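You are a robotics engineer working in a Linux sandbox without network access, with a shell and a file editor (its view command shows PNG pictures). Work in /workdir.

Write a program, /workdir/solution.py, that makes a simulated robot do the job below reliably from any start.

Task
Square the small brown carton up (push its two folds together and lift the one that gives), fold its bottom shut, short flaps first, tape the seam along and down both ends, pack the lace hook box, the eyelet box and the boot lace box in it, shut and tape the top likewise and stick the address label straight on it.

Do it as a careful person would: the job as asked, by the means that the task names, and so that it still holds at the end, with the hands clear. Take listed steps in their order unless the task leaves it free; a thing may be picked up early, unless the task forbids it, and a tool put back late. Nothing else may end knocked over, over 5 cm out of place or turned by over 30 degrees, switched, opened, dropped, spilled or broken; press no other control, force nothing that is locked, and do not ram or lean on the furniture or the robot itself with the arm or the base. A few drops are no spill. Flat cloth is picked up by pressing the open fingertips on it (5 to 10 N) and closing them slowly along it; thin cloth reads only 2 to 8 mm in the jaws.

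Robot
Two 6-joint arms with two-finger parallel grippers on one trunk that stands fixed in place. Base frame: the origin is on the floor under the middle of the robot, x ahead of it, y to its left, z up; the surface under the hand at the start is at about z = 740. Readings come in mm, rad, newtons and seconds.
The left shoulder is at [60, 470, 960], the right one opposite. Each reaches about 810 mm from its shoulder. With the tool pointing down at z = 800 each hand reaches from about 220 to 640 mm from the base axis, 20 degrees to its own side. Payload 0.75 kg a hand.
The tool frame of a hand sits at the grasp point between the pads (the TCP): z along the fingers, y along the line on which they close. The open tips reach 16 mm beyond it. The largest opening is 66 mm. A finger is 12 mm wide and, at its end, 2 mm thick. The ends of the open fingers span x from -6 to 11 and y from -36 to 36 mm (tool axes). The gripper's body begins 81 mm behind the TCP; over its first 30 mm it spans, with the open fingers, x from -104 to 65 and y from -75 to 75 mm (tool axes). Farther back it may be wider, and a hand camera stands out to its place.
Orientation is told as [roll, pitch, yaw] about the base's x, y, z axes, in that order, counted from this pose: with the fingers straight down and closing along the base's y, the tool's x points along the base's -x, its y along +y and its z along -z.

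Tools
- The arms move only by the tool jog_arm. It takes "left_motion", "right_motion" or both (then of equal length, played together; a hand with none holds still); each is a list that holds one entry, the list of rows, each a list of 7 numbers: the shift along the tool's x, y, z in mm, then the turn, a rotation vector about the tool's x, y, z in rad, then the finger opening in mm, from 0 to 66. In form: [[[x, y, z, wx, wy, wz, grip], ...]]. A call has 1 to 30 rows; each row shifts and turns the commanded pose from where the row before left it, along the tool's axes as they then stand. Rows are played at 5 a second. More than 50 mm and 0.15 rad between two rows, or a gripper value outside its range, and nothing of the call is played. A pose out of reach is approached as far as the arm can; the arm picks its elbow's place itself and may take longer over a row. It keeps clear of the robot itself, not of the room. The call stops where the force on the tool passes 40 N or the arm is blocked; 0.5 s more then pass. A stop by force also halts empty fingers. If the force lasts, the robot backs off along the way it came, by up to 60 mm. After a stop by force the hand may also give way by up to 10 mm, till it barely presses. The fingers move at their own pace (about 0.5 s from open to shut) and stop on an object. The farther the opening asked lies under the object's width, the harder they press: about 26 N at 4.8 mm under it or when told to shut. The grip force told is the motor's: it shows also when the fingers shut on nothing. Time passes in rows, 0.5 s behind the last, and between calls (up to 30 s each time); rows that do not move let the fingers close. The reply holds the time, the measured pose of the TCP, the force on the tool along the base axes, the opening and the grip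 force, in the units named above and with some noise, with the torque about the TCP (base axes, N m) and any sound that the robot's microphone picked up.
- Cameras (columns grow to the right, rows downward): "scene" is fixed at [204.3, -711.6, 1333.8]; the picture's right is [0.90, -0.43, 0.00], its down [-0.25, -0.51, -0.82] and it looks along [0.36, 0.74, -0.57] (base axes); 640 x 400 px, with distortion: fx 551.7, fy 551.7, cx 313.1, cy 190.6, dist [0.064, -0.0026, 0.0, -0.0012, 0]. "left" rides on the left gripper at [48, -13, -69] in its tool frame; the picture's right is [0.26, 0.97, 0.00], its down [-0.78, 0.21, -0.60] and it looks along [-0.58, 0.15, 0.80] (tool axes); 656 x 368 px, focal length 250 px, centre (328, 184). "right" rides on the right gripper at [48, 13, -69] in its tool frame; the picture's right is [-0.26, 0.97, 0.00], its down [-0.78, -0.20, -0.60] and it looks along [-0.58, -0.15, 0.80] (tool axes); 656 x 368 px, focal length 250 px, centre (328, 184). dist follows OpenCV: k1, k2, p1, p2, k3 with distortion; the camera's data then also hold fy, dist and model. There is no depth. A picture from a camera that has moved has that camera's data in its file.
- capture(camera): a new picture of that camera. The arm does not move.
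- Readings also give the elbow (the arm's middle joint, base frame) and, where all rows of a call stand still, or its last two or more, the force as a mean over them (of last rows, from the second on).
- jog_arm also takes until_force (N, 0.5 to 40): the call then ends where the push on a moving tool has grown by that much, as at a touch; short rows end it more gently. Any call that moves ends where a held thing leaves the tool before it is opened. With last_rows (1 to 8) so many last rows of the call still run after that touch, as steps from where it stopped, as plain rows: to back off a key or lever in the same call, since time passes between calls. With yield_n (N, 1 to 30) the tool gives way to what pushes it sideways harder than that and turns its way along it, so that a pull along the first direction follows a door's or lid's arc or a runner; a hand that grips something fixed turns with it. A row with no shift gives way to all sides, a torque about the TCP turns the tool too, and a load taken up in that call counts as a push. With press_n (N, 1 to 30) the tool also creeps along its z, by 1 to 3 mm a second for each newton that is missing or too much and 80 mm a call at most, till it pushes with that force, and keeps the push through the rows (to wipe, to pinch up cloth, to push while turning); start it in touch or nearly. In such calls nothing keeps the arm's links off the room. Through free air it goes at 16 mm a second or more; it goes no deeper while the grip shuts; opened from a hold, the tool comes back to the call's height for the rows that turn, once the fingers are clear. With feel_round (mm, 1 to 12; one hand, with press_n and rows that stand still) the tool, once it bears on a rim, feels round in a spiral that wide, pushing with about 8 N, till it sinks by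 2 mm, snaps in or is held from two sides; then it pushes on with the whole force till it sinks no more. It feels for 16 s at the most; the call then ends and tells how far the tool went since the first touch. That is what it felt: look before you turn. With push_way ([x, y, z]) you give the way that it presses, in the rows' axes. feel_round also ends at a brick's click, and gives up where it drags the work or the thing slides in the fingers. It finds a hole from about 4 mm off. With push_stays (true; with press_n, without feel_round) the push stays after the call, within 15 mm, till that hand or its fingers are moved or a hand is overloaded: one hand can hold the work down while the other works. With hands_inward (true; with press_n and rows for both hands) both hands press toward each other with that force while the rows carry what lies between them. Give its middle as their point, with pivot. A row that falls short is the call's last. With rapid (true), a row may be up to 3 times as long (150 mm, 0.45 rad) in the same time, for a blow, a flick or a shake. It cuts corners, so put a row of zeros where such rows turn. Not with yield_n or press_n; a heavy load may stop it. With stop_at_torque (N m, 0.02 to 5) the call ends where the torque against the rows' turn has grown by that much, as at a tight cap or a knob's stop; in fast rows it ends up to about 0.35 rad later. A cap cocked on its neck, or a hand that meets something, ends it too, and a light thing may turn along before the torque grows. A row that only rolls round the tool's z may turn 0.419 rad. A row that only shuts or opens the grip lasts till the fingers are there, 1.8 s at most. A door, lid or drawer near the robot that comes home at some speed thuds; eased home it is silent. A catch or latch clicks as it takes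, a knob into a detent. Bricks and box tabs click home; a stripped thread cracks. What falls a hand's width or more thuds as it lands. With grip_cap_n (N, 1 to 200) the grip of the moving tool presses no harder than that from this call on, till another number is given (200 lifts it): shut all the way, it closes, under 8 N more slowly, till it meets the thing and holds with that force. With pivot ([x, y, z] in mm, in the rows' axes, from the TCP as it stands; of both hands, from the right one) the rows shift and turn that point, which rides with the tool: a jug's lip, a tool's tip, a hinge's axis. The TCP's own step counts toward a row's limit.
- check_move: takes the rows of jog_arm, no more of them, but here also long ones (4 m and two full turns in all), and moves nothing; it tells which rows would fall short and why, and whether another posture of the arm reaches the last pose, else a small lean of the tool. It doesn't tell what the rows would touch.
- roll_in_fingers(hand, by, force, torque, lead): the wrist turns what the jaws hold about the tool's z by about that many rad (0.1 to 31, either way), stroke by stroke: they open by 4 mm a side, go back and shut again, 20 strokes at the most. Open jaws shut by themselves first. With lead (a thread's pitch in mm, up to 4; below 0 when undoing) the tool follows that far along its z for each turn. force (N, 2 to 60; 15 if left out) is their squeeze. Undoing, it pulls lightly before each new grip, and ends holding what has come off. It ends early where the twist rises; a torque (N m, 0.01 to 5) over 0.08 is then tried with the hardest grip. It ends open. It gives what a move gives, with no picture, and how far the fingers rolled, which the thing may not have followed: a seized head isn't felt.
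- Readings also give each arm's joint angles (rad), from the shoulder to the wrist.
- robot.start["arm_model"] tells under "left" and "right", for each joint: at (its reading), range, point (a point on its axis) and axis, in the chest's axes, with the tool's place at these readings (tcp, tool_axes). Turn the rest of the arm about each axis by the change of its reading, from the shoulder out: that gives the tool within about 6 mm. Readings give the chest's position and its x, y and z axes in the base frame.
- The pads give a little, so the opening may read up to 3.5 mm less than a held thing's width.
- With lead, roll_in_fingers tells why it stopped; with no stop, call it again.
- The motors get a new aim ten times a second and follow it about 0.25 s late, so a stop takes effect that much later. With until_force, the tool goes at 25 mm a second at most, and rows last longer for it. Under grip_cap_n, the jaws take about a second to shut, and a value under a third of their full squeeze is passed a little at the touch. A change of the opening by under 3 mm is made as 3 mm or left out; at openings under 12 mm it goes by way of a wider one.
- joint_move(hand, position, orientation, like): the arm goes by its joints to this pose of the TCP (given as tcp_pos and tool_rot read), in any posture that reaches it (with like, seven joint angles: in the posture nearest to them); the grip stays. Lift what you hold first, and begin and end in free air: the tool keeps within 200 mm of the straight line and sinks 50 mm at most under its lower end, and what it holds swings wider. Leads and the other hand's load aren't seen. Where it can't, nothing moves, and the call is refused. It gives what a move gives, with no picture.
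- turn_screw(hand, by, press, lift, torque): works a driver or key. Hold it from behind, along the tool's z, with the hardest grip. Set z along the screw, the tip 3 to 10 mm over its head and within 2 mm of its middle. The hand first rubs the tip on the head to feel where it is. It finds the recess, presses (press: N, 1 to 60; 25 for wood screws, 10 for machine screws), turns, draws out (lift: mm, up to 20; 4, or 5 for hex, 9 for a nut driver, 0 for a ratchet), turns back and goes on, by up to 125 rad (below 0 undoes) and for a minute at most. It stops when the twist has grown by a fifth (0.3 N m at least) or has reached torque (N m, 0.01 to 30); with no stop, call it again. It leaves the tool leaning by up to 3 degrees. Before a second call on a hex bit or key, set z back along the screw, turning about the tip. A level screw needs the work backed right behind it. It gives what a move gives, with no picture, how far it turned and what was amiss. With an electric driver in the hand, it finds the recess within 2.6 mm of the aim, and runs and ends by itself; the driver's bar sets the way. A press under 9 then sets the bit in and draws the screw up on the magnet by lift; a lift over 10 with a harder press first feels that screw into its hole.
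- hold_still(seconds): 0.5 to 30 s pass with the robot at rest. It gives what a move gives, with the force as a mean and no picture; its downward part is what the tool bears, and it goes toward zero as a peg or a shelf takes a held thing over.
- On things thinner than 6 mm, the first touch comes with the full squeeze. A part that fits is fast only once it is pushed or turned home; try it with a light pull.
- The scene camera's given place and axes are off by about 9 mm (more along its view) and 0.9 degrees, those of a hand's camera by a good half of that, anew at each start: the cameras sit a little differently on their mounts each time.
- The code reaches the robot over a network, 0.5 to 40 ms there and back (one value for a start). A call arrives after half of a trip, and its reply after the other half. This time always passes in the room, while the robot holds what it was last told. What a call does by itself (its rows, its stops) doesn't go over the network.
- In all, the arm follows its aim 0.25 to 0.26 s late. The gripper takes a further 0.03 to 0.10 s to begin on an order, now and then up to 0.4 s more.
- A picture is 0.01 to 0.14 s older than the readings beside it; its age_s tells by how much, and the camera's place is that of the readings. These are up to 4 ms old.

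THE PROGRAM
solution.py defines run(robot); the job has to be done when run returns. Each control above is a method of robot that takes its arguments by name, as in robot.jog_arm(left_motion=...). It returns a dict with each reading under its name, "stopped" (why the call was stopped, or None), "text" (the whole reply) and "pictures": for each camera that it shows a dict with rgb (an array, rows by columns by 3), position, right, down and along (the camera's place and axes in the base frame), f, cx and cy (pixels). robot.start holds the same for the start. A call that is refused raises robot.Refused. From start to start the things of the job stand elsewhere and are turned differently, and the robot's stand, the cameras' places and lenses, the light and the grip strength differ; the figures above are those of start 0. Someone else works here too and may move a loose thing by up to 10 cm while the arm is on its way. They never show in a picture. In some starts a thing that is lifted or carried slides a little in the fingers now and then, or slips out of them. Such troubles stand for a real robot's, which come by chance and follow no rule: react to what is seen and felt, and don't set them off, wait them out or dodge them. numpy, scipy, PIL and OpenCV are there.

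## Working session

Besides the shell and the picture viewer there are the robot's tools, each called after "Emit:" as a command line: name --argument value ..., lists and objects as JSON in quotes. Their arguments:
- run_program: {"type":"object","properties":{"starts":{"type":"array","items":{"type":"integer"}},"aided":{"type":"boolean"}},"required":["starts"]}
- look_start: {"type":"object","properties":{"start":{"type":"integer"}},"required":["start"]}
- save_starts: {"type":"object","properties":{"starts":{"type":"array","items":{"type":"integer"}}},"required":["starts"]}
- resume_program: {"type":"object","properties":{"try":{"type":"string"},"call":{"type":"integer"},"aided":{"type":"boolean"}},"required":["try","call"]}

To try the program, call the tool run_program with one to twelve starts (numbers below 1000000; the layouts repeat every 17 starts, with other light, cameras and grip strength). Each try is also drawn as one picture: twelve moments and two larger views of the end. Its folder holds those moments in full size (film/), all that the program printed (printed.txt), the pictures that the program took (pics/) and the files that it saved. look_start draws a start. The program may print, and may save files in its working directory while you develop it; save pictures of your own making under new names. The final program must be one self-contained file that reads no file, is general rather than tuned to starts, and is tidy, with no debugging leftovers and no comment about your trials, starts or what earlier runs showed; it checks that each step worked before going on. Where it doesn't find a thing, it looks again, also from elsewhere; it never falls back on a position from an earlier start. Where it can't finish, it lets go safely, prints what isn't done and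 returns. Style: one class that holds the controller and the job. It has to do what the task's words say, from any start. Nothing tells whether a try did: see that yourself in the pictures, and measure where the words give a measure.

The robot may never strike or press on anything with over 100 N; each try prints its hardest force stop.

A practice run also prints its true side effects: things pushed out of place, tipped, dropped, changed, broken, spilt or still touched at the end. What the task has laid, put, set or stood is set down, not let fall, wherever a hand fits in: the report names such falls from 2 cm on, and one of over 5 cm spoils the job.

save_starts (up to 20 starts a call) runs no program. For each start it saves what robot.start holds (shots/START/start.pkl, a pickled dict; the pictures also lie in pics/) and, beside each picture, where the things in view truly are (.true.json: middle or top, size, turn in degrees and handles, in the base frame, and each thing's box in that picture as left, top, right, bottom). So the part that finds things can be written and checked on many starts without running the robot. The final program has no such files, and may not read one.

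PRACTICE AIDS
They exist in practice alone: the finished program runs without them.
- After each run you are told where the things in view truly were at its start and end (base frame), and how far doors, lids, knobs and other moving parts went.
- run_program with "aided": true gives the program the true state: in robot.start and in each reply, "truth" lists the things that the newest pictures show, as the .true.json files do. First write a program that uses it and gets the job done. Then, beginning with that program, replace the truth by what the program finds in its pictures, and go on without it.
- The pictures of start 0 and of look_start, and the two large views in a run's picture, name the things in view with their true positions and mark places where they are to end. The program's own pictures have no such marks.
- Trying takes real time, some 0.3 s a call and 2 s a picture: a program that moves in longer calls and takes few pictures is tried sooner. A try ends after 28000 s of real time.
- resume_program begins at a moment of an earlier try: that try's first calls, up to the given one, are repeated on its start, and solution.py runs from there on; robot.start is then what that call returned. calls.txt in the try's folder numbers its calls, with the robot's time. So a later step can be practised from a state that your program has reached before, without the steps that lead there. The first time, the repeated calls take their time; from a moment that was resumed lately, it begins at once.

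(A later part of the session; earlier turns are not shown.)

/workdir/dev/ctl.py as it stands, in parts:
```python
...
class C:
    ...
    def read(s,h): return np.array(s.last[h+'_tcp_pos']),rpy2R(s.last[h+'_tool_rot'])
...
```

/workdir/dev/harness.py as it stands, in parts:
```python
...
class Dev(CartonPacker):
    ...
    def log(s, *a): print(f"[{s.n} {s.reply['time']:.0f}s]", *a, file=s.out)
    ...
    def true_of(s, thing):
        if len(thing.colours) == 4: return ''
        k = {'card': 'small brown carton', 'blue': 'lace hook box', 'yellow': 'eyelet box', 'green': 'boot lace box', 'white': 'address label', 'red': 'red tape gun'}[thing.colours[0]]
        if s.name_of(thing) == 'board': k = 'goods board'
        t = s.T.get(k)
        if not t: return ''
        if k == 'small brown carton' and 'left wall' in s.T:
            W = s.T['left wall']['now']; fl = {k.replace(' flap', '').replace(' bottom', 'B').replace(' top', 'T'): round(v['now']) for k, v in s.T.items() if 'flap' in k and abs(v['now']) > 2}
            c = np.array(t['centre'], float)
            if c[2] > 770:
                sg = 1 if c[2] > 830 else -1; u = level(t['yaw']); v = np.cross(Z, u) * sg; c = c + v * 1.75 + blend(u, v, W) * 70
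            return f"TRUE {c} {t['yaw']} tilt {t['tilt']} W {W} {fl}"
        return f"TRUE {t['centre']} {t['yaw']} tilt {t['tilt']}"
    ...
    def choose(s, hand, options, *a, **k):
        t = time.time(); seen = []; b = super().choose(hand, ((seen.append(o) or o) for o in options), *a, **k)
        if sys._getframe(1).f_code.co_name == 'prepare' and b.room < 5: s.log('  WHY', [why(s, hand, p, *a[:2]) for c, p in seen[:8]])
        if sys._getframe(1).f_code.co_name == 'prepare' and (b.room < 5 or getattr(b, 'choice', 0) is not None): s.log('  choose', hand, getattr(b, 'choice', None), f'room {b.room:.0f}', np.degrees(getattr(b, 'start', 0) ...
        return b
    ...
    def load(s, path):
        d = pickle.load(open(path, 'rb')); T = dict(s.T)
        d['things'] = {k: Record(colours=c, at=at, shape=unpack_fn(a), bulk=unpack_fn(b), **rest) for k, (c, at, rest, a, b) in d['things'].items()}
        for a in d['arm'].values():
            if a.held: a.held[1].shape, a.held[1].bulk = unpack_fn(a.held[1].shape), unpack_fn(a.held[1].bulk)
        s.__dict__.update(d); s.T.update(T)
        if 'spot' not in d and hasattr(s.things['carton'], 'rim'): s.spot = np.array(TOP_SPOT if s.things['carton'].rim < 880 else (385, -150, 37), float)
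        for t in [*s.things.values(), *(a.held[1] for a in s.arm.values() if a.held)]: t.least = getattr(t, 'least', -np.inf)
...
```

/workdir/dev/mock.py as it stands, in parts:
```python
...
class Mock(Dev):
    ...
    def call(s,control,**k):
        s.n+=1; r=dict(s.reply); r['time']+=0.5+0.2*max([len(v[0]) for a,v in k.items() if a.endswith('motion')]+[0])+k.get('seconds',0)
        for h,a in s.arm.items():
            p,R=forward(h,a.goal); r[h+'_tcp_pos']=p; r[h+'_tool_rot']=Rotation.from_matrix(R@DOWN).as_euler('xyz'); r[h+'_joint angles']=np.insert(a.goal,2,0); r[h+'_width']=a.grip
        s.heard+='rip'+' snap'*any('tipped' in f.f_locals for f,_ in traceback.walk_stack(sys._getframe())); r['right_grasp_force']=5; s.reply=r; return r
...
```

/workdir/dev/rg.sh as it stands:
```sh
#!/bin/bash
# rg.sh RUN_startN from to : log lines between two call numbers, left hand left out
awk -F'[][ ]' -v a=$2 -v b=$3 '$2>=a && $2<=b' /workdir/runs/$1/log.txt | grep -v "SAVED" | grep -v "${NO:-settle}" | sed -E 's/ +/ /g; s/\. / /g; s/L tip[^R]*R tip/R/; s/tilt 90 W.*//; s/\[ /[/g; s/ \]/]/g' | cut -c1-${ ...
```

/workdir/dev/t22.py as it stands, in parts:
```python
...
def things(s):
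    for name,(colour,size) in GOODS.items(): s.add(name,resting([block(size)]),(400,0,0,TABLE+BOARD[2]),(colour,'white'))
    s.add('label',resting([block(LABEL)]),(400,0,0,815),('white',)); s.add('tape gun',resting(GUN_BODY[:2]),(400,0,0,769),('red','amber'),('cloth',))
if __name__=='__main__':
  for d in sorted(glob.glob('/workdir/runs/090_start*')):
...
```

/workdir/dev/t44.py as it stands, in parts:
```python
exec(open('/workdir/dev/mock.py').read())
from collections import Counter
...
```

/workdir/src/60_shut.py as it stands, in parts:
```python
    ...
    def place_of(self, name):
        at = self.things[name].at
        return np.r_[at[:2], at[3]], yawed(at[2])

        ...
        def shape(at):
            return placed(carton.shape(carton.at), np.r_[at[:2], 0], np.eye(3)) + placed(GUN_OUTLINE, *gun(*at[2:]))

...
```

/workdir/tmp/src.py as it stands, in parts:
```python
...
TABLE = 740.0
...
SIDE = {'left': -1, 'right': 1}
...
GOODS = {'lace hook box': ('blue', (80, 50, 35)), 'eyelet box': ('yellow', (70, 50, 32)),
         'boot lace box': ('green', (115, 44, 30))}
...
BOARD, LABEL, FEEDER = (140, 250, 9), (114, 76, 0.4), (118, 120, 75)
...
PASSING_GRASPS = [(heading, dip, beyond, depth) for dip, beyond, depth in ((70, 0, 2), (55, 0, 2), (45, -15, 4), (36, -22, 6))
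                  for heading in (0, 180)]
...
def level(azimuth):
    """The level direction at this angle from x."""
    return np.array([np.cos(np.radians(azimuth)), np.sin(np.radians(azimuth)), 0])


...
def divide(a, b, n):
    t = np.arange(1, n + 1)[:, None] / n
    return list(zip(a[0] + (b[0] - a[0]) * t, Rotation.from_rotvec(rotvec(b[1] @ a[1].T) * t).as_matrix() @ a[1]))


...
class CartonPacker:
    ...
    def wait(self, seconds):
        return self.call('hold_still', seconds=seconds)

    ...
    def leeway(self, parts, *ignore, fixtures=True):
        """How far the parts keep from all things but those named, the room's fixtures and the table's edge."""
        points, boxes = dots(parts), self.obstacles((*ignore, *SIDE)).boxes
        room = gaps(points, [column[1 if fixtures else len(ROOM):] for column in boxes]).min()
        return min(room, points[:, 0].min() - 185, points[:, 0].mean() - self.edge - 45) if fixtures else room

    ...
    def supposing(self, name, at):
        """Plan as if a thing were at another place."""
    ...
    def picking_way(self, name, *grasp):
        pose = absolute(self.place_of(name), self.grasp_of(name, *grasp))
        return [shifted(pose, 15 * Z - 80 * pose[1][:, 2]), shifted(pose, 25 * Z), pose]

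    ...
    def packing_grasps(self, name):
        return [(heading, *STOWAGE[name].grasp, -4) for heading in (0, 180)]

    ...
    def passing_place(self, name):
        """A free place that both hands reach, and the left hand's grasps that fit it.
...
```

```bash
cd /workdir; NO=XXX W=250 dev/rg.sh 097_start181 383 400 | grep -E "gun|choose" | head; NO=XXX W=250 dev/rg.sh 097_start181 462 476;  NO=XXX W=250 dev/rg.sh 097_start181 836 846 | grep -E "gun|choose"; NO=XXX W=290 dev/rg.sh 097_start181 888 934; tail -5 runs/097_start181/printed.txt; grep -h "meet the robot" runs/0[89]*/log.txt | wc -l;  grep "meet the robot" runs/0[89]*/log.txt | cut -c1-200
```

```text
[393 880s] measure tape gun [80, 81] from [439.1 -430.3 -1.3 769] to [443.3 -449.1 0.3 769] sup 0.86 sh 0.94 TRUE [447.0, -449.0, 769.0] 0.0 tilt 0
[393 880s] choose right ((45, 55), 180) room 16 [12 33 60 42 104 70.] 0.0s
[394 884s] choose left ((38, 36), 0) room 43 [69 21 86 -29 25 36.] 0.0s
[464 1008s] .return_gun:1672 R tip[579.7 -480.8 797.8] m[0.3 3.2 1.8] F[-2 1 8] w22.8 g25.9 ROLLER[-80.4 -377.5 -125.7] turned[0.2 2 -5.1] axle[1 57.3] 
[465 1009s] .set_down:503 R tip[579.6 -480.1 794.1] m[0.2 3.9 1.1] F[-1 -2 8] w22.5 g25.8 ROLLER[-80.4 -377.5 -128.7] turned[0.5 2 -5.2] axle[1 57.3] 
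[466 1010s] .settle:499 R tip[580 -485.1 794.8] m[0.6 -1 1.8] F[0 2 7] w22.5 g25.9 ROLLER[-82.6 -380.9 -128.7] turned[0.4 2.1 -5.2] axle[1 57.3] 
[467 1010s] .settle:499 R tip[579.9 -482.7 794.5] m[0.5 1.3 1.5] F[-2 1 3] w22.5 g26.3 ROLLER[-81.6 -379 -129.7] turned[0.4 2.2 -5.1] axle[1 57.3] 
[468 1011s] .settle:499 R tip[579 -484.5 790.9] m[-0.4 -0.5 -2.1] F[-4 -1 -14] w22.5 g26.1 ROLLER[-83.4 -380.3 -131.7] turned[0.5 1.7 -5.3] axle[1 57.3] 
[469 1012s] .set_down:506 R tip[578 -487.6 786.3] m[-1.4 -3.6 1.3] F[-0 -1 6] w22.5 g26.2 ROLLER[-86.3 -381.5 -136.5] turned[-0.1 2 -5.2] axle[1.8 57.3] 
[470 1013s] .set_down:506 R tip[578.2 -487.6 786.2] m[-1.2 -3.5 5.2] F[-1 -1 8] w22.5 g26.3 ROLLER[-86.2 -381.6 -134.5] turned[-0.9 1.5 -5.2] axle[2 57.3] 
[471 1014s] .set_down:508 R tip[579 -487.6 786.6] m[-0.3 -3.6 2.6] F[-2 2 -21] w22.5 g25.7 ROLLER[-85.5 -382.2 -135.5] turned[-0.3 1.9 -5.2] axle[1.8 57.3] 
[472 1015s] .fingers:514 R tip[375.2 -448 776.3] m[-0 -1.7 6] F[0 0 -11] 
[473 1016s] !! jog_arm ["right hand out of reach, approached as far as the arm can: row 1 (row 1: the arm would meet the robot's body; short by 17.0 mm and 0.017 rad)"] [3.8 -5.4 -2.7] [-0.5 -0.5 -11.1]
[473 1016s] .return_gun:1676 R tip[374.9 -448 776.3] m[0 0 0] F[-0 -0 -11] 
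[473 1016s] TROUBLE tape1 the move was stopped (out of reach) @shut_and_tape>return_gun>move
[474 1018s] .fingers:514 R tip[374.9 -447.6 776.6] m[-0.1 0.4 0.4] F[3 2 -7] 
[845 1730s] choose right (6,) room 10 [8 6 166 12 -47 -2.] 0.0s
[888 1804s] !! jog_arm ['heard: snap'] [-0.4 -3.9 21.5] [-4.8 -8.2 -13.6]
[888 1804s] .finish_tape:1658 R[324.6 -263.9 813.1] m[3.9 -0.4 4.4] F[-5 -8 -14] w24.5 g25.7 ROLLER[-116.3 -7.6 -55.8] turned[1.2 2 -7.5] axle[0.9 -1.9] TRUE [374.6 -174 792] 54.0 
[889 1805s] .finish_tape:1659 R[303.9 -288.1 806.6] m[1.9 1.3 4.6] F[2 0 -12] w23.2 g26.2 ROLLER[-147.8 -6.9 -60] turned[0.6 1.7 -7.3] axle[0.7 -2.1] 
[890 1807s] .finish_tape:1659 R[301.7 -289.7 895] m[-0.3 -0.2 3] F[2 2 -11] w23.2 g26.5 ROLLER[-148.7 -5.1 29.1] turned[0.3 1.8 -6.6] axle[1.4 -2] 
[891 1809s] .finish_tape:1660 L tip[322 -149.2 859.8] m[-4.1 0 0.2] F[1 1 -7] ROLLER[-148.6 -8.1 31] turned[1 1.5 -7.1] axle[0.3 -2] 
[894 1820s] !! jog_arm ["right hand out of reach, approached as far as the arm can: row 19 (row 19: the arm would meet the robot's body; short by 3.0 mm and 0.052 rad)"] [2.1 -10.8 -2.1] [-3.1 1.8 8.7]
[894 1820s] .return_gun:1672 R tip[575.2 -501.1 805.9] m[0 0 0] F[-3 2 9] w21.8 g26.5 ROLLER[-138.2 -366.3 -76] turned[-0 9.6 -0.7] axle[2 56.6] 
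[894 1820s] TROUBLE tape2 the move was stopped (out of reach) @shut_and_tape>return_gun
[899 1833s] .return_gun:1672 R tip[577.8 -500 803.3] m[2.9 -2.4 7.3] F[-2 1 10] w21.8 g26.0 ROLLER[-138.9 -370.6 -71.9] turned[-3.1 8.5 -1.1] axle[6.5 56.7] 
[900 1833s] .set_down:503 R tip[578.2 -499.4 803] m[3.3 -1.8 10] F[-1 -2 9] w21.8 g25.7 ROLLER[-138.9 -370.6 -72.9] turned[-3 8.6 -1.2] axle[6.5 56.7] 
[901 1834s] !! jog_arm ["right hand out of reach, approached as far as the arm can: row 1 (row 1: the arm would meet the robot's body; short by 8.0 mm and 0.035 rad)"] [1.7 -7.9 -1.8] [-0.9 -2.2 9.4]
[901 1834s] .settle:499 R tip[578.3 -499.4 802.9] m[0 0 0] F[-1 -2 9] w21.8 g25.6 ROLLER[-138.8 -370.5 -73.7] turned[-2.6 8.7 -1.2] axle[6.2 56.7] 
[902 1836s] .fingers:514 L tip[323.5 -150.3 983.7] m[-2.6 -1 14.1] F[1 -9 -2] ROLLER[-137.2 -369.7 -74] turned[-2.4 8.8 -0.8] axle[6.1 56.7] 
[909 1855s] .return_gun:1672 R tip[576.3 -499.7 805] m[1.3 -2.1 9] F[-2 -2 9] w23.0 g23.2 ROLLER[-133.7 -364.1 -92.6] turned[2.1 14.6 -0.1] axle[4.9 55.6] 
[910 1856s] !! jog_arm ["right hand out of reach, approached as far as the arm can: row 1 (row 1: the arm would meet the robot's body; short by 3.0 mm and 0.0 rad)"] [5.4 -0.7 1.1] [-0.9 -1.9 8.4]
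[910 1856s] .set_down:503 R tip[576.3 -499.4 805] m[0 0 0] F[-1 -2 8] w23.0 g22.8 ROLLER[-133.7 -364.1 -92.6] turned[2.2 14.6 -0.2] axle[4.9 55.6] 
[911 1857s] .fingers:514 L tip[378.9 468.5 1098.3] m[-2.2 -1.5 -1.4] F[6 -0 0] ROLLER[-131.5 -364.2 -92.7] turned[2.5 14.5 0.1] axle[4.6 55.6] 
[922 1883s] measure carton [137, 138, 139] from [368.3 -180 54.3 89.7 90 90 90 90] to [370 -175 54.9 91.1 89.4 90 90 90] sup 0.74 sh 0.78 TRUE [374.6 -174 792] 54.0 
[922 1883s] ===== tape2
[929 1900s] measure carton [140, 141, 142] from [370 -175 54.9 91.1 89.4 90 90 90] to [370.5 -174.9 54.6 90.7 90 90 90 90] sup 0.75 sh 0.89 TRUE [374.6 -174 792] 54.0 
[929 1900s] TROUBLE tape2 KeyError('tape gun')e gun', 'right', dip=70, distance=330)
[932 1910s] !! jog_arm ['stopped in row 13 (right hand): the held thing left the tool; the commanded pose is now the measured one'] [-1 0.7 -3.4] [1.1 -1.4 -0.8]
[932 1910s] .return_gun:1672 R tip[560.4 -546.5 819.1] m[0 0 0] F[1 -1 -1] ROLLER[21 -232.2 -68.1] turned[129.9 85.9 -15.7] axle[3.9 -57.2] 
[933 1912s] .fingers:514 L tip[382.2 470.7 1100.8] m[0 0.1 0.1] F[-1 1 -2] ROLLER[21 -232.2 -68.1] turned[129.9 85.9 -15.7] axle[3.9 -57.2] 
Trouble in pack1: the move was stopped (stopped in row 5 (left hand): the held thing left the tool; the commanded pose is now the measured one).
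Trouble in tape2: the move was stopped (out of reach).
Trouble in tape2: 'tape gun'.
Trouble in tape2: the tape gun was not found.
Trouble in tape2: the tape gun was not found.
73
runs/085_start1/log.txt:[84 185s]   !! jog_arm ["right hand out of reach, approached as far as the arm can: row 16 (row 16: the arm would meet the robot's body; short by 19.0 mm and 0.087 rad)"] [ 1. 
runs/085_start1/log.txt:[86 187s]   !! jog_arm ["right hand out of reach, approached as far as the arm can: row 4 (row 4: the arm would meet the robot's body; short by 12.0 mm and 0.035 rad)"] [ 0.8 -
runs/088_start11/log.txt:[392 822s]   !! jog_arm ["right hand out of reach, approached as far as the arm can: row 2 (row 2: the arm would meet the robot's body; short by 5.0 mm and 0.0 rad)"] [ 0.2 -0
runs/088_start27/log.txt:[63 118s]   !! jog_arm ["right hand out of reach, approached as far as the arm can: row 29 (row 29: the arm would meet the robot's body; short by 7.0 mm and 0.035 rad)"] [ 3.6
runs/088_start27/log.txt:[65 120s]   !! jog_arm ["right hand out of reach, approached as far as the arm can: row 2 (row 2: the arm would meet the robot's body; short by 10.0 mm and 0.035 rad)"] [ 3.5 
runs/088_start27/log.txt:[87 179s]   !! jog_arm ["right hand out of reach, approached as far as the arm can: row 16 (row 16: the arm would meet the robot's body; short by 6.0 mm and 0.087 rad)"] [ 1.2
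runs/088_start4/log.txt:[65 137s]   !! jog_arm ["right hand out of reach, approached as far as the arm can: row 7 (row 7: the arm would meet the robot's body; short by 20.0 mm and 0.052 rad)"] [ 1.4 -
runs/088_start4/log.txt:[67 139s]   !! jog_arm ["right hand out of reach, approached as far as the arm can: row 2 (row 2: the arm would meet the robot's body; short by 20.0 mm and 0.035 rad)"] [ 1.4  
runs/089_start23/log.txt:[205 400s]   !! jog_arm ["right hand out of reach, approached as far as the arm can: row 18 (row 18: the arm would meet the robot's body; short by 4.0 mm and 0.017 rad)"] [3.6
runs/089_start23/log.txt:[207 400s]   !! jog_arm ["right hand out of reach, approached as far as the arm can: row 1 (row 1: the arm would meet the robot's body; short by 22.0 mm and 0.122 rad)"] [ 2.4
runs/089_start26/log.txt:[64 125s]   !! jog_arm ["right hand out of reach, approached as far as the arm can: row 18 (row 18: the arm would meet the robot's body; short by 18.0 mm and 0.087 rad)"] [ 1.
runs/089_start26/log.txt:[66 126s]   !! jog_arm ["right hand out of reach, approached as far as the arm can: row 2 (row 2: the arm would meet the robot's body; short by 21.0 mm and 0.105 rad)"] [ 2.4 
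runs/089_start26/log.txt:[68 127s]   !! jog_arm ["right hand out of reach, approached as far as the arm can: row 1 (row 1: the arm would meet the robot's body; short by 21.0 mm and 0.105 rad)"] [ 2.3 
runs/089_start26/log.txt:[70 128s]   !! jog_arm ["right hand out of reach, approached as far as the arm can: row 1 (row 1: the arm would meet the robot's body; short by 20.0 mm and 0.105 rad)"] [2.9 0
runs/089_start26/log.txt:[73 140s]   !! jog_arm ["right hand out of reach, approached as far as the arm can: row 17 (row 17: the arm would meet the robot's body; short by 8.0 mm and 0.052 rad)"] [ 1.9
runs/089_start27/log.txt:[63 119s]   !! jog_arm ["right hand out of reach, approached as far as the arm can: row 29 (row 29: the arm would meet the robot's body; short by 7.0 mm and 0.035 rad)"] [ 4. 
runs/089_start27/log.txt:[65 121s]   !! jog_arm ["right hand out of reach, approached as far as the arm can: row 2 (row 2: the arm would meet the robot's body; short by 9.0 mm and 0.035 rad)"] [3.1 0.
runs/089_start27/log.txt:[87 179s]   !! jog_arm ["right hand out of reach, approached as far as the arm can: row 16 (row 16: the arm would meet the robot's body; short by 6.0 mm and 0.087 rad)"] [ 0.1
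runs/089_start4/log.txt:[65 138s]   !! jog_arm ["right hand out of reach, approached as far as the arm can: row 7 (row 7: the arm would meet the robot's body; short by 20.0 mm and 0.052 rad)"] [ 1.6  
runs/089_start4/log.txt:[67 140s]   !! jog_arm ["right hand out of reach, approached as far as the arm can: row 2 (row 2: the arm would meet the robot's body; short by 18.0 mm and 0.035 rad)"] [1.4 0.
runs/090_start101/log.txt:[76 169s]   !! jog_arm ["right hand out of reach, approached as far as the arm can: row 25 (row 25: the arm would meet the robot's body; short by 15.0 mm and 0.0 rad)"] [ 1.5
runs/090_start101/log.txt:[78 170s]   !! jog_arm ["right hand out of reach, approached as far as the arm can: row 1 (row 1: the arm would meet the robot's body; short by 16.0 mm and 0.017 rad)"] [ 1.5
runs/090_start101/log.txt:[80 172s]   !! jog_arm ["right hand out of reach, approached as far as the arm can: row 2 (row 2: the arm would meet the robot's body; short by 22.0 mm and 0.035 rad)"] [-0.1
runs/090_start101/log.txt:[82 173s]   !! jog_arm ["right hand out of reach, approached as far as the arm can: row 1 (row 1: the arm would meet the robot's body; short by 14.0 mm and 0.017 rad)"] [ 1.3
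runs/090_start101/log.txt:[378 769s]   !! jog_arm ["right hand out of reach, approached as far as the arm can: row 4 (row 4: the arm would meet the robot's body; short by 3.0 mm and 0.0 rad)"] [ 0.1 -
runs/090_start103/log.txt:[78 148s]   !! jog_arm ["right hand out of reach, approached as far as the arm can: row 16 (row 16: the arm would meet the robot's body; short by 14.0 mm and 0.017 rad)"] [0.
runs/090_start103/log.txt:[80 150s]   !! jog_arm ["right hand out of reach, approached as far as the arm can: row 2 (row 2: the arm would meet the robot's body; short by 15.0 mm and 0.017 rad)"] [ 2.3
runs/090_start103/log.txt:[82 150s]   !! jog_arm ["right hand out of reach, approached as far as the arm can: row 1 (row 1: the arm would meet the robot's body; short by 11.0 mm and 0.035 rad)"] [1.7 
runs/090_start103/log.txt:[84 151s]   !! jog_arm ["right hand out of reach, approached as far as the arm can: row 1 (row 1: the arm would meet the robot's body; short by 25.0 mm and 0.017 rad)"] [1.6 
runs/090_start104/log.txt:[55 105s]   !! jog_arm ["right hand out of reach, approached as far as the arm can: row 15 (row 15: the arm would meet the robot's body; short by 6.0 mm and 0.035 rad)"] [ 5.
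runs/090_start104/log.txt:[57 106s]   !! jog_arm ["right hand out of reach, approached as far as the arm can: row 1 (row 1: the arm would meet the robot's body; short by 15.0 mm and 0.07 rad)"] [ 4.4 
runs/090_start113/log.txt:[50 113s]   !! jog_arm ["right hand out of reach, approached as far as the arm can: row 14 (row 14: the arm would meet the robot's body; short by 15.0 mm and 0.087 rad)"] [ 7
runs/090_start113/log.txt:[52 114s]   !! jog_arm ["right hand out of reach, approached as far as the arm can: row 1 (row 1: the arm would meet the robot's body; short by 20.0 mm and 0.087 rad)"] [ 6.7
runs/090_start115/log.txt:[414 811s]   !! jog_arm ["right hand out of reach, approached as far as the arm can: row 2 (row 2: the arm would meet the robot's body; short by 7.0 mm and 0.0 rad)"] [ 1.6 -
runs/091_start123/log.txt:[74 156s]   !! jog_arm ["right hand out of reach, approached as far as the arm can: row 26 (row 26: the arm would meet the robot's body; short by 12.0 mm and 0.07 rad)"] [0.9
runs/091_start123/log.txt:[76 157s]   !! jog_arm ["right hand out of reach, approached as far as the arm can: row 2 (row 2: the arm would meet the robot's body; short by 18.0 mm and 0.052 rad)"] [ 0.8
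runs/091_start123/log.txt:[302 628s]   !! jog_arm ["right hand out of reach, approached as far as the arm can: row 5 (row 5: the arm would meet the robot's body; short by 20.0 mm and 0.087 rad)"] [-0.
runs/091_start129/log.txt:[63 129s]   !! jog_arm ["right hand out of reach, approached as far as the arm can: row 24 (row 24: the arm would meet the robot's body; short by 11.0 mm and 0.052 rad)"] [ 2
runs/091_start129/log.txt:[65 130s]   !! jog_arm ["right hand out of reach, approached as far as the arm can: row 1 (row 1: the arm would meet the robot's body; short by 18.0 mm and 0.105 rad)"] [ 2.7
runs/091_start129/log.txt:[67 131s]   !! jog_arm ["right hand out of reach, approached as far as the arm can: row 1 (row 1: the arm would meet the robot's body; short by 14.0 mm and 0.122 rad)"] [ 2.9
runs/091_start129/log.txt:[69 131s]   !! jog_arm ["right hand out of reach, approached as far as the arm can: row 1 (row 1: the arm would meet the robot's body; short by 19.0 mm and 0.0 rad)"] [ 2.2 -
runs/091_start130/log.txt:[357 774s]   !! jog_arm ["right hand out of reach, approached as far as the arm can: row 2 (row 2: the arm would meet the robot's body; short by 9.0 mm and 0.0 rad)"] [ 1.4 -
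runs/091_start131/log.txt:[409 820s]   !! jog_arm ["right hand out of reach, approached as far as the arm can: row 3 (row 3: the arm would meet the robot's body; short by 4.0 mm and 0.105 rad)"] [-0.7
runs/091_start131/log.txt:[610 1303s]   !! jog_arm ["left hand out of reach, approached as far as the arm can: row 2 (row 2: the arm would meet the robot's body; short by 9.0 mm and 0.0 rad)"] [-0.8 1
runs/093_start137/log.txt:[55 144s]   !! jog_arm ["right hand out of reach, approached as far as the arm can: row 26 (row 26: the arm would meet the robot's body; short by 8.0 mm and 0.017 rad)"] [ 0.
runs/093_start137/log.txt:[56 145s]   !! jog_arm ["right hand out of reach, approached as far as the arm can: row 1 (row 1: the arm would meet the robot's body; short by 19.0 mm and 0.017 rad)"] [ 1.6
runs/093_start141/log.txt:[49 126s]   !! jog_arm ["right hand out of reach, approached as far as the arm can: row 28 (row 28: the arm would meet the robot's body; short by 6.0 mm and 0.017 rad)"] [ 2.
runs/093_start141/log.txt:[51 128s]   !! jog_arm ["right hand out of reach, approached as far as the arm can: row 2 (row 2: the arm would meet the robot's body; short by 10.0 mm and 0.017 rad)"] [ 1.3
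runs/093_start142/log.txt:[393 848s]   !! jog_arm ["right hand out of reach, approached as far as the arm can: row 2 (row 2: the arm would meet the robot's body; short by 21.0 mm and 0.017 rad)"] [6.6
runs/093_start142/log.txt:[428 910s]   !! jog_arm ["right hand out of reach, approached as far as the arm can: row 2 (row 2: the arm would meet the robot's body; short by 18.0 mm and 0.017 rad)"] [ 6.
runs/093_start146/log.txt:[51 138s]   !! jog_arm ["right hand out of reach, approached as far as the arm can: row 15 (row 15: the arm would meet the robot's body; short by 13.0 mm and 0.07 rad)"] [2.2
runs/093_start146/log.txt:[52 139s]   !! jog_arm ["right hand out of reach, approached as far as the arm can: row 1 (row 1: the arm would meet the robot's body; short by 26.0 mm and 0.122 rad)"] [ 1.5
runs/093_start146/log.txt:[53 140s]   !! jog_arm ["right hand out of reach, approached as far as the arm can: row 1 (row 1: the arm would meet the robot's body; short by 16.0 mm and 0.087 rad)"] [ 1.6
runs/093_start146/log.txt:[54 141s]   !! jog_arm ["right hand out of reach, approached as far as the arm can: row 1 (row 1: the arm would meet the robot's body; short by 19.0 mm and 0.0 rad)"] [1.5 0.
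runs/093_start147/log.txt:[297 716s]   !! jog_arm ["right hand out of reach, approached as far as the arm can: row 1 (row 1: the arm would meet the robot's body; short by 4.0 mm and 0.0 rad)"] [-0.2  
runs/093_start150/log.txt:[60 155s]   !! jog_arm ["right hand out of reach, approached as far as the arm can: row 5 (row 5: the arm would meet the robot's body; short by 3.0 mm and 0.07 rad)"] [1.1 0.
runs/093_start150/log.txt:[61 156s]   !! jog_arm ["right hand out of reach, approached as far as the arm can: row 1 (row 1: the arm would meet the robot's body; short by 11.0 mm and 0.105 rad)"] [ 1.6
runs/093_start150/log.txt:[63 158s]   !! jog_arm ["right hand out of reach, approached as far as the arm can: row 3 (row 3: the arm would meet the robot's body; short by 5.0 mm and 0.105 rad)"] [ 1.6 
runs/093_start150/log.txt:[64 159s]   !! jog_arm ["right hand out of reach, approached as far as the arm can: row 1 (row 1: the arm would meet the robot's body; short by 19.0 mm and 0.0 rad)"] [ 0.8 -
runs/095_start155/log.txt:[43 118s]   !! jog_arm ["right hand out of reach, approached as far as the arm can: row 7 (row 7: the arm would meet the robot's body; short by 6.0 mm and 0.0 rad)"] [0.8 3.7
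runs/095_start155/log.txt:[45 120s]   !! jog_arm ["right hand out of reach, approached as far as the arm can: row 2 (row 2: the arm would meet the robot's body; short by 5.0 mm and 0.0 rad)"] [0.7 3.4
runs/095_start155/log.txt:[47 122s]   !! jog_arm ["right hand out of reach, approached as far as the arm can: row 2 (row 2: the arm would meet the robot's body; short by 6.0 mm and 0.017 rad)"] [0.3 3
runs/095_start155/log.txt:[49 124s]   !! jog_arm ["right hand out of reach, approached as far as the arm can: row 2 (row 2: the arm would meet the robot's body; short by 8.0 mm and 0.017 rad)"] [1.4 3
runs/095_start159/log.txt:[95 240s]   !! jog_arm ["left hand out of reach, approached as far as the arm can: row 4 (row 4: the arm would meet the robot's body; short by 5.0 mm and 0.0 rad)"] [-7.1 13.
runs/095_start160/log.txt:[594 1256s]   !! jog_arm ["left hand out of reach, approached as far as the arm can: row 2 (row 2: the arm would meet the robot's body; short by 16.0 mm and 0.0 rad)"] [-2.1 
runs/095_start160/log.txt:[617 1336s]   !! jog_arm ["left hand out of reach, approached as far as the arm can: row 2 (row 2: the arm would meet the robot's body; short by 14.0 mm and 0.0 rad)"] [-1.9 
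runs/095_start164/log.txt:[348 822s]   !! jog_arm ["right hand out of reach, approached as far as the arm can: row 2 (row 2: the arm would meet the robot's body; short by 5.0 mm and 0.0 rad)"] [ 1.9 -
runs/097_start174/log.txt:[331 714s]   !! jog_arm ["right hand out of reach, approached as far as the arm can: row 6 (row 6: the arm would meet the robot's body; short by 5.0 mm and 0.0 rad)", 'heard:
runs/097_start177/log.txt:[683 1440s]   !! jog_arm ["right hand out of reach, approached as far as the arm can: row 6 (row 6: the arm would meet the robot's body; short by 23.0 mm and 0.0 rad)"] [5.4 
runs/097_start181/log.txt:[473 1016s]   !! jog_arm ["right hand out of reach, approached as far as the arm can: row 1 (row 1: the arm would meet the robot's body; short by 17.0 mm and 0.017 rad)"] [ 3
runs/097_start181/log.txt:[894 1820s]   !! jog_arm ["right hand out of reach, approached as far as the arm can: row 19 (row 19: the arm would meet the robot's body; short by 3.0 mm and 0.052 rad)"] [ 
runs/097_start181/log.txt:[901 1834s]   !! jog_arm ["right hand out of reach, approached as far as the arm can: row 1 (row 1: the arm would meet the robot's body; short by 8.0 mm and 0.035 rad)"] [ 1.
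runs/097_start181/log.txt:[910 1856s]   !! jog_arm ["right hand out of reach, approached as far as the arm can: row 1 (row 1: the arm would meet the robot's body; short by 3.0 mm and 0.0 rad)"] [ 5.4 
```

```bash
cd /workdir; cat > dev/t47.py <<'EOF'
# graspability of a box displaced from its passing place
exec(open('/workdir/dev/mock.py').read())
from multiprocessing import Pool
import re
def one(d):
    ck=[l.split()[3] for l in open(d+'/log.txt') if 'SAVED' in l and 'shift2' in l]
    if not ck: return d,None
    s=Mock(int(d.split('start')[-1])%17); s.load(ck[0]+'.pkl'); s.call('hold_still'); s.log=lambda *a:None
    rng=np.random.default_rng(1); out=[]
    WIDE=[(h,dip,b,2) for dip in (90,80,70,55,45,36) for b in (0,-18,18) for h in (0,180)]
    for name in GOODS:
        try: at=s.passing_place(name)[-2]
        except RuntimeError: out.append((name[:4],'NOPLACE')); del s.things[name]; continue
        s.things[name].at=at; res=[]
        for k in range(200):
            a=at+np.r_[level(rng.uniform(0,360))[:2]*rng.uniform(60,100),rng.uniform(-5,5),0]
            with s.supposing(name,a):
                if s.leeway(s.things[name].shape(a),name,*(['board'] if at[3]>745 else []),fixtures=False)<8 or a[0]<s.edge+45: continue
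                room=lambda hand,G:max(s.choose(hand,[(None,s.picking_way(name,*g))],(name,*SIDE),66,6).room for g in G)
                r=room('right',s.packing_grasps(name))
                l=room('left',PASSING_GRASPS) if r<0 else 9
                w=max(room('right',WIDE),room('left',WIDE)) if max(r,l)<0 else 9
                res.append((r,l,w,a[:2].round()))
            if len(res)>=14: break
        out.append((name[:4],at.round().tolist(),len(res),sum(max(r,l)<-3 for r,l,w,_ in res),[(round(max(-99,r)),round(max(-99,l)),round(max(w,-99)),p.tolist()) for r,l,w,p in res if max(r,l,w)<-3][:2]))
        del s.things[name]
    return d,out
if __name__=='__main__':
    for d,o in Pool(os.cpu_count()).map(one,sorted(glob.glob('/workdir/runs/097_start*'))): print(d[-3:],str(o).replace('.0','').replace("'",'').replace(', ',' ')[:330])
EOF
nproc; time python3 dev/t47.py 2>&1 | tail -14
```

```text
2
170 [(lace [300 0 0 740] 14 np.int64(1) [(-26 -6 -7 [386 -21])]) (eyel [300 0 0 740] 14 np.int64(2) [(-20 -4 -7 [390 -16])]) (boot [300 0 0 740] 14 np.int64(2) [(-23 -10 -11 [388 -26]) (-23 -5 -6 [388 -21])])]
171 [(lace [300 0 0 740] 14 np.int64(3) [(-25 -6 -9 [386 -21]) (-24 -7 -8 [390 -16])]) (eyel [300 0 0 740] 14 np.int64(1) [(-25 -5 -8 [388 -21])]) (boot [300 0 0 740] 14 np.int64(3) [(-28 -9 -12 [387 -31]) (-26 -9 -10 [389 -23])])]
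174 [(lace [300 0 0 749] 14 np.int64(1) [(-26 -10 -13 [390 -16])]) (eyel [300 0 0 749] 14 np.int64(0) []) (boot [300 0 0 749] 14 np.int64(1) [(-22 -9 -11 [388 -21])])]
175 [(lace [480 0 0 740] 14 np.int64(10) [(-99 -5 -4 [469 65]) (-99 -6 -5 [503 59])]) (eyel [480 0 0 740] 14 np.int64(8) [(-12 -99 -4 [524 -85]) (-99 -19 -18 [518 64])]) (boot [300 20 0 749] 14 np.int64(0) [])]
177 [(lace [300 0 0 740] 14 np.int64(1) [(-27 -5 -8 [386 -21])]) (eyel [300 0 0 740] 14 np.int64(1) [(-26 -7 -6 [390 -16])]) (boot [300 0 0 740] 14 np.int64(2) [(-29 -11 -10 [388 -26]) (-27 -5 -8 [388 -21])])]
180 [(lace [480 0 0 740] 14 np.int64(5) []) (eyel [480 0 0 740] 14 np.int64(6) [(-13 -99 -6 [524 -85]) (-99 -13 -6 [483 91])]) (boot [300 20 0 749] 14 np.int64(0) [])]
181 [(lace [300 0 0 740] 14 np.int64(2) [(-26 -9 -9 [390 -16])]) (eyel [300 0 0 740] 14 np.int64(0) []) (boot [300 0 0 740] 14 np.int64(3) [(-25 -5 -5 [389 -11]) (-28 -11 -10 [389 -23])])]
182 [(lace [394 53 1 779] 14 np.int64(5) [(-24 -8 -10 [381 -33]) (-22 -14 -4 [404 -28])]) (eyel [394 53 1 779] 14 np.int64(2) []) (boot [360 40 0 749] 14 np.int64(1) [])]
183 [(lace [460 0 0 740] 14 np.int64(4) []) (eyel [349 77 0 779] 14 np.int64(0) []) (boot [300 60 0 749] 14 np.int64(0) [])]
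184 [(lace [300 20 0 749] 14 np.int64(0) []) (eyel [300 20 0 749] 14 np.int64(0) []) (boot [300 20 0 749] 14 np.int64(0) [])]
185 [(lace [320 0 0 740] 14 np.int64(1) [(-25 -4 -5 [384 -15])]) (eyel [320 0 0 740] 14 np.int64(2) [(-25 -20 -3 [410 -16]) (-24 -8 -11 [394 -17])]) (boot [320 20 0 740] 14 np.int64(3) [(-18 -7 -3 [401 -8]) (-25 -11 -10 [389 -22])])]
186 [(lace NOPLACE) (eyel [340 60 0 749] 14 np.int64(0) []) (boot [360 -20 0 749] 14 np.int64(0) [])]
real	0m14.281s
user	0m26.873s
sys	0m0.131s
```

```bash
cd /workdir; cat > dev/t48.py <<'EOF'
exec(open('/workdir/dev/mock.py').read())
from multiprocessing import Pool
def one(d):
    ck=[l.split()[3] for l in open(d+'/log.txt') if 'SAVED' in l and 'shift2' in l]
    s=Mock(int(d.split('start')[-1])%17); s.load(ck[0]+'.pkl'); s.call('hold_still'); s.log=lambda *a:None
    name='lace hook box'; out=[{k[:5]:t.at[:3].round().tolist() for k,t in s.things.items() if k not in('label','tape gun')},s.edge]
    room=lambda hand,G:[max(-99,round(s.choose(hand,[(None,s.picking_way(name,*g))],(name,*SIDE),66).room)) for g in G]
    L0=room('left',PASSING_GRASPS); out.append(L0)
    middle,axes=s.place_of('board'); res=[]
    spots=[]
    for x,y,yaw in product(range(260,460,20),range(-100,140,20),(0,-30,30,-60,60,90)):
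        on=(np.abs(([x,y,0]-middle)@axes)<np.divide(BOARD,2)-12)[:2].all(); spots.append(((x,y,yaw,TABLE+9*on),'board' if on else name))
    spots+=[(s.things[b].at+[0,0,0,GOODS[b][1][2]],b) for b in GOODS if b!=name]
    for at,base in spots:
        at=np.array(at,float)
        with s.supposing(name,at):
            lw=s.leeway(s.things[name].shape(at),name,base)
            if lw<0: continue
            r=max(room('right',s.packing_grasps(name)))
            if r<-8: continue
            l=max(min(a,b) for a,b in zip(L0,room('left',PASSING_GRASPS)))
            res.append((at.round().tolist(),round(lw),r,l))
    return d,out,sorted(res,key=lambda r:-min(r[1]/2,r[2]-4,r[3]))[:5]
if __name__=='__main__':
    for d,o,r in Pool(2).map(one,['/workdir/runs/097_start%d'%n for n in (175,180,182,183,186)]): print(d[-3:],str(o).replace('.0','').replace("'",'').replace(', ',' ')); print('    ',str(r).replace('.0','').replace(', ',' '))
EOF
time python3 dev/t48.py 2>&1 | tail -14; grep -n "def push_board" -A48 src/50_square.py
```

```text
"""

The above exception was the direct cause of the following exception:

Traceback (most recent call last):
  File "/workdir/dev/t48.py", line 25, in <module>
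    for d,o,r in Pool(2).map(one,['/workdir/runs/097_start%d'%n for n in (175,180,182,183,186)]): print(d[-3:],str(o).replace('.0','').replace("'",'').replace(', ',' ')); print('    ',str(r).replace('.0','').replace(', ',' '))
                 ~~~~~~~~~~~^^^^^^^^^^^^^^^^^^^^^^^^^^^^^^^^^^^^^^^^^^^^^^^^^^^^^^^^^^^^^^^^^^^^
OverflowError: cannot convert float infinity to integer
4:    def push_board(self):
5-        """Push the board a little to the left if it takes up the place where both hands can work on the carton."""
6-        needed = upturned_carton(np.r_[RIGHTMOST_SPOT, 90, np.zeros(4)])
7-        if self.leeway(needed, *(set(self.things) - {'board'}), fixtures=False) > 0:
8-            return
9-
10-        def way(dip):
11-            place = self.place_of('board')
12-            return [absolute(place, tip_at(np.array([0, along - BOARD[1] / 2, up]), pointing(90, dip)))
13-                    for along, up in ((-18, 110), (-18, 0), (BOARD_SHIFT - 4, 2), (BOARD_SHIFT - 20, 6))]
14-
15-        ways = ((dip, way(dip)[:2]) for dip in (68, 76))
16-        _, before, end, clear = way(self.prepare('right', ways, ['table', 'carton'], 66))
17-        self.move(12, right=shifted(before, 12 * Z))
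18-        self.settle('right')
19-        self.move(4, right=(*before, -6 * Z))
20-        self.move(4, right=(*shifted(end, (self.miss('right')[2] - 2) * Z), 6 * unit(end[0] - before[0])))
21-        self.move(8, right=clear)
22-        self.nudge('right', 110 * Z)
23-        by = self.place_of('board')[1][:2, 1] * BOARD_SHIFT
24-        for name in ('board', *GOODS):
25-            self.things[name].at[:2] += by
26-
27-    def by_lying(self, along, up):
28-        """A point by the lying carton: from the middle of its lower wall toward its right fold, and over the table."""
29-        at = self.things['carton'].at
30-        return np.r_[at[:2], TABLE + up] + along * level(at[2])
31-
32-    def lower_finger(self, along, up, axes, out):
33-        """The pose that has the end of the lower finger, this far off the tool's axis, at a point by the carton."""
34-        return tip_at(self.by_lying(along, up), axes, FINGERTIP - Y * out * np.sign(axes[2, 1]))
35-
36-    def stop_way(self, heading, dip, roll):
37-        """How the shut left fingers come to stand on the table, with their upper edge against the left fold."""
38-        axes = pointing(self.things['carton'].at[2] + heading, dip, roll)
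39-        return [self.lower_finger(along, up, axes, 2.5) for along, up in ((-140, 95), (-114, 12), (-104, 0))]
40-
41-    def hook(self, roll, angle, out=0, dx=0, dz=0):
42-        """The pose of the right fingertip at the right fold, or this far out from it, with the carton thus open."""
43-        along, up, _ = blend(X, Y, angle) * (2 * SHORT + 1 + out)
44-        axes = pointing(self.things['carton'].at[2] + 180, 65, roll)
45-        return self.lower_finger(LONG + along + dx, CARD + up + dz, axes, 20)
46-
47-    def leaning(self, roll, angle):
48-        """The same, bearing down on the fold, so that the carton does not slide while it is leant over."""
49-        return (*self.hook(roll, angle, np.interp(angle, (108, 134), (-8, -1))), -np.interp(angle, (100, 125), (7, 0)) * Z)
50-
51-    def hook_way(self, roll):
52-        first = self.things['carton'].at[3]
real	0m0.807s
user	0m1.128s
sys	0m0.060s
```

```bash
cd /workdir; sed -i 's/max(-99,round(s.choose(hand,\[(None,s.picking_way(name,\*g))\],(name,\*SIDE),66).room))/round(max(-99,s.choose(hand,[(None,s.picking_way(name,*g))],(name,*SIDE),66).room))/' dev/t48.py; time python3 dev/t48.py 2>&1 | tail -12
```

```text
175 [{carto: [365 -183 52] lace : [313 206 3] eyele: [320 118 3] boot : [325 41 4] board: [319 119 4]} np.float64(175) [15 11 15 -13 -2 -14 -26 -23]]
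     [([325 41 4 779] 27 24 15) ([260 -60 30 740] 13 14 10) ([260 -60 0 740] 25 9 5) ([260 -60 90 740] 10 17 11) ([260 -40 0 740] 5 8 5)]
180 [{carto: [365 -179 53] lace : [330 201 0] eyele: [331 111 -1] boot : [333 35 -0] board: [331 113 0]} np.float64(185) [15 9 15 -13 9 -30 -13 -38]]
     [([333 35 -0 779] 26 24 15) ([260 -60 30 740] 10 13 10) ([260 -60 90 740] 7 15 9) ([260 -40 -30 740] 6 11 5) ([260 -60 0 740] 22 6 5)]
182 [{carto: [356 -192 54] lace : [395 217 0] eyele: [395 131 0] boot : [394 53 1] board: [394 132 1]} np.float64(285) [13 13 12 8 10 -99 9 -99]]
     [([394 53 1 779] 28 20 13) ([440 -20 -30 740] 0 2 0) ([440 -20 -60 740] 0 -1 11) ([340 -20 -30 740] 0 -2 -1) ([440 -20 0 740] 2 -1 -7)]
183 [{carto: [361 -184 53] lace : [343 249 1] eyele: [346 164 1] boot : [349 77 0] board: [343 163 1]} np.float64(230) [13 9 11 -13 10 -31 -13 -41]]
     [([349 77 0 779] 30 12 13) ([300 -20 0 740] 25 8 11) ([300 0 0 740] 12 8 5) ([320 0 0 740] 12 8 5) ([340 0 0 740] 12 7 5)]
186 [{carto: [381 -217 46] lace : [358 140 14] eyele: [378 118 16] boot : [398 -21 17] board: [378 56 14]} np.float64(235) [-17 -17 -17 -17 -18 -18 -13 -99]]
     [([280 -100 -60 740] 0 -2 -13) ([280 -60 -60 740] 0 16 -13) ([280 -40 -60 740] 0 12 -13) ([280 0 -60 740] 0 15 -13) ([280 20 -60 740] 0 13 -13)]
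real	0m6.870s
user	0m11.258s
sys	0m0.080s
```

```bash
cd /workdir; W=200 dev/lg.sh 097_start186 | grep -E "measure .*(box|board)|push_board" | head -14; grep -n "box" runs/097_start186/printed.txt | head -3; cat src/30_vision.py | sed -n '/def measure/,/def plan_view/p' | head -90
```

```text
[72] measure lace hook box [27, 28, 26] from [365 105 10 749] to [367.1 103.5 13.8 749] sup 0.85 sh 0.97 TRUE [366.0, 99.0, 766.0] -77.0 tilt 0
[72] measure eyelet box [27, 28, 26] from [395 -45 -60 749] to [405.1 -44.2 -65.5 749] sup 0.38 sh 0.67 TRUE [385.0, 14.0, 765.0] -77.0 tilt 0
[76] measure eyelet box [31, 32] from [375 100 20 749] to [386.6 80.9 15.6 749] sup 0.52 sh 0.83 TRUE [385.0, 14.0, 765.0] -77.0 tilt 0
[76] measure boot lace box [27, 28, 26] from [410 -75 30 749] to [406.8 -58.3 17.2 749] sup 0.62 sh 0.80 TRUE [404.0, -68.0, 764.0] -77.0 tilt 0
[76] measure board [27, 28, 26] from [386.6 80.9 15.6 740] to [387 19.1 13.5 740] sup 0.83 sh 0.54 TRUE [385.0, 16.0, 744.0] -77.0 tilt 0
[83] .push_board:1069 R tip[420.2 -119.5 750.2] m[-0.2 0.4 -1.8] F[2 1 4] TRUE [407 -247 742] -100.0 W 2.0 {}
[86] .push_board:1071 R tip[420 -119 740.3] m[-0.4 0.9 0.3] F[-7 -7 14] 
[87] .push_board:1072 R tip[410.2 -65.6 743.8] m[1.9 3.8 3.5] F[-6 -8 4] 
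[88] .push_board:1073 R tip[415.6 -83.2 748.4] m[3.6 1.7 2.4] F[11 11 -7] 
[89] .push_board:1074 R tip[415.4 -84.4 859.1] m[3.4 0.5 3.1] F[-3 -1 -6] 
1:Trouble in pack0: there is no place to pass the lace hook box on.
2:Trouble in pack0: there is no place to pass the lace hook box on.
3:Trouble in pack0: there is no place to pass the lace hook box on.
    def measure(self, views, thing, guess):
        """Fit a thing to the views, starting from a guess; gives the fit and its support."""
        rough = np.maximum(self.climb(views, thing.colours, thing.shape, guess, thing.spread), thing.least)
        at, support = self.align(views, thing.colours, thing.shape, rough, thing.spread, (7, 4, 3))
        return np.maximum(at, thing.least), support

    def vantage(self, hand, target, azimuth, dip, distance, roll=0):
        """The pose from which the hand's camera sees the target in this direction, clear of the fingers."""
        axes = pointing(azimuth, dip, roll) @ spin(1, np.radians(14))
        return tip_at(target - distance * pointing(azimuth, dip)[:, 2], axes, np.array([48, 13 * SIDE[hand], -69]))

    def peek(self, hand, target, azimuth, dip, distance):
        """A picture of the target from as near to this direction and distance as the arm gets."""
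        changes = product((0, 15, -15, 35, -35, 60, -60, 90, -90), (0, 12, -12, 25, -25), (0, 40, -40, 90, 160),
                          (0, 30, -30, 70, -70))
        ranked = sorted(changes, key=lambda change: np.abs(change) @ [1, 1.2, 0.35, 0.5])
        self.prepare(hand, ((None, [self.vantage(hand, target, azimuth + a, dip + b, distance + c, roll)])
                            for a, b, c, roll in ranked), enough=20)
        return self.snap(hand)
```

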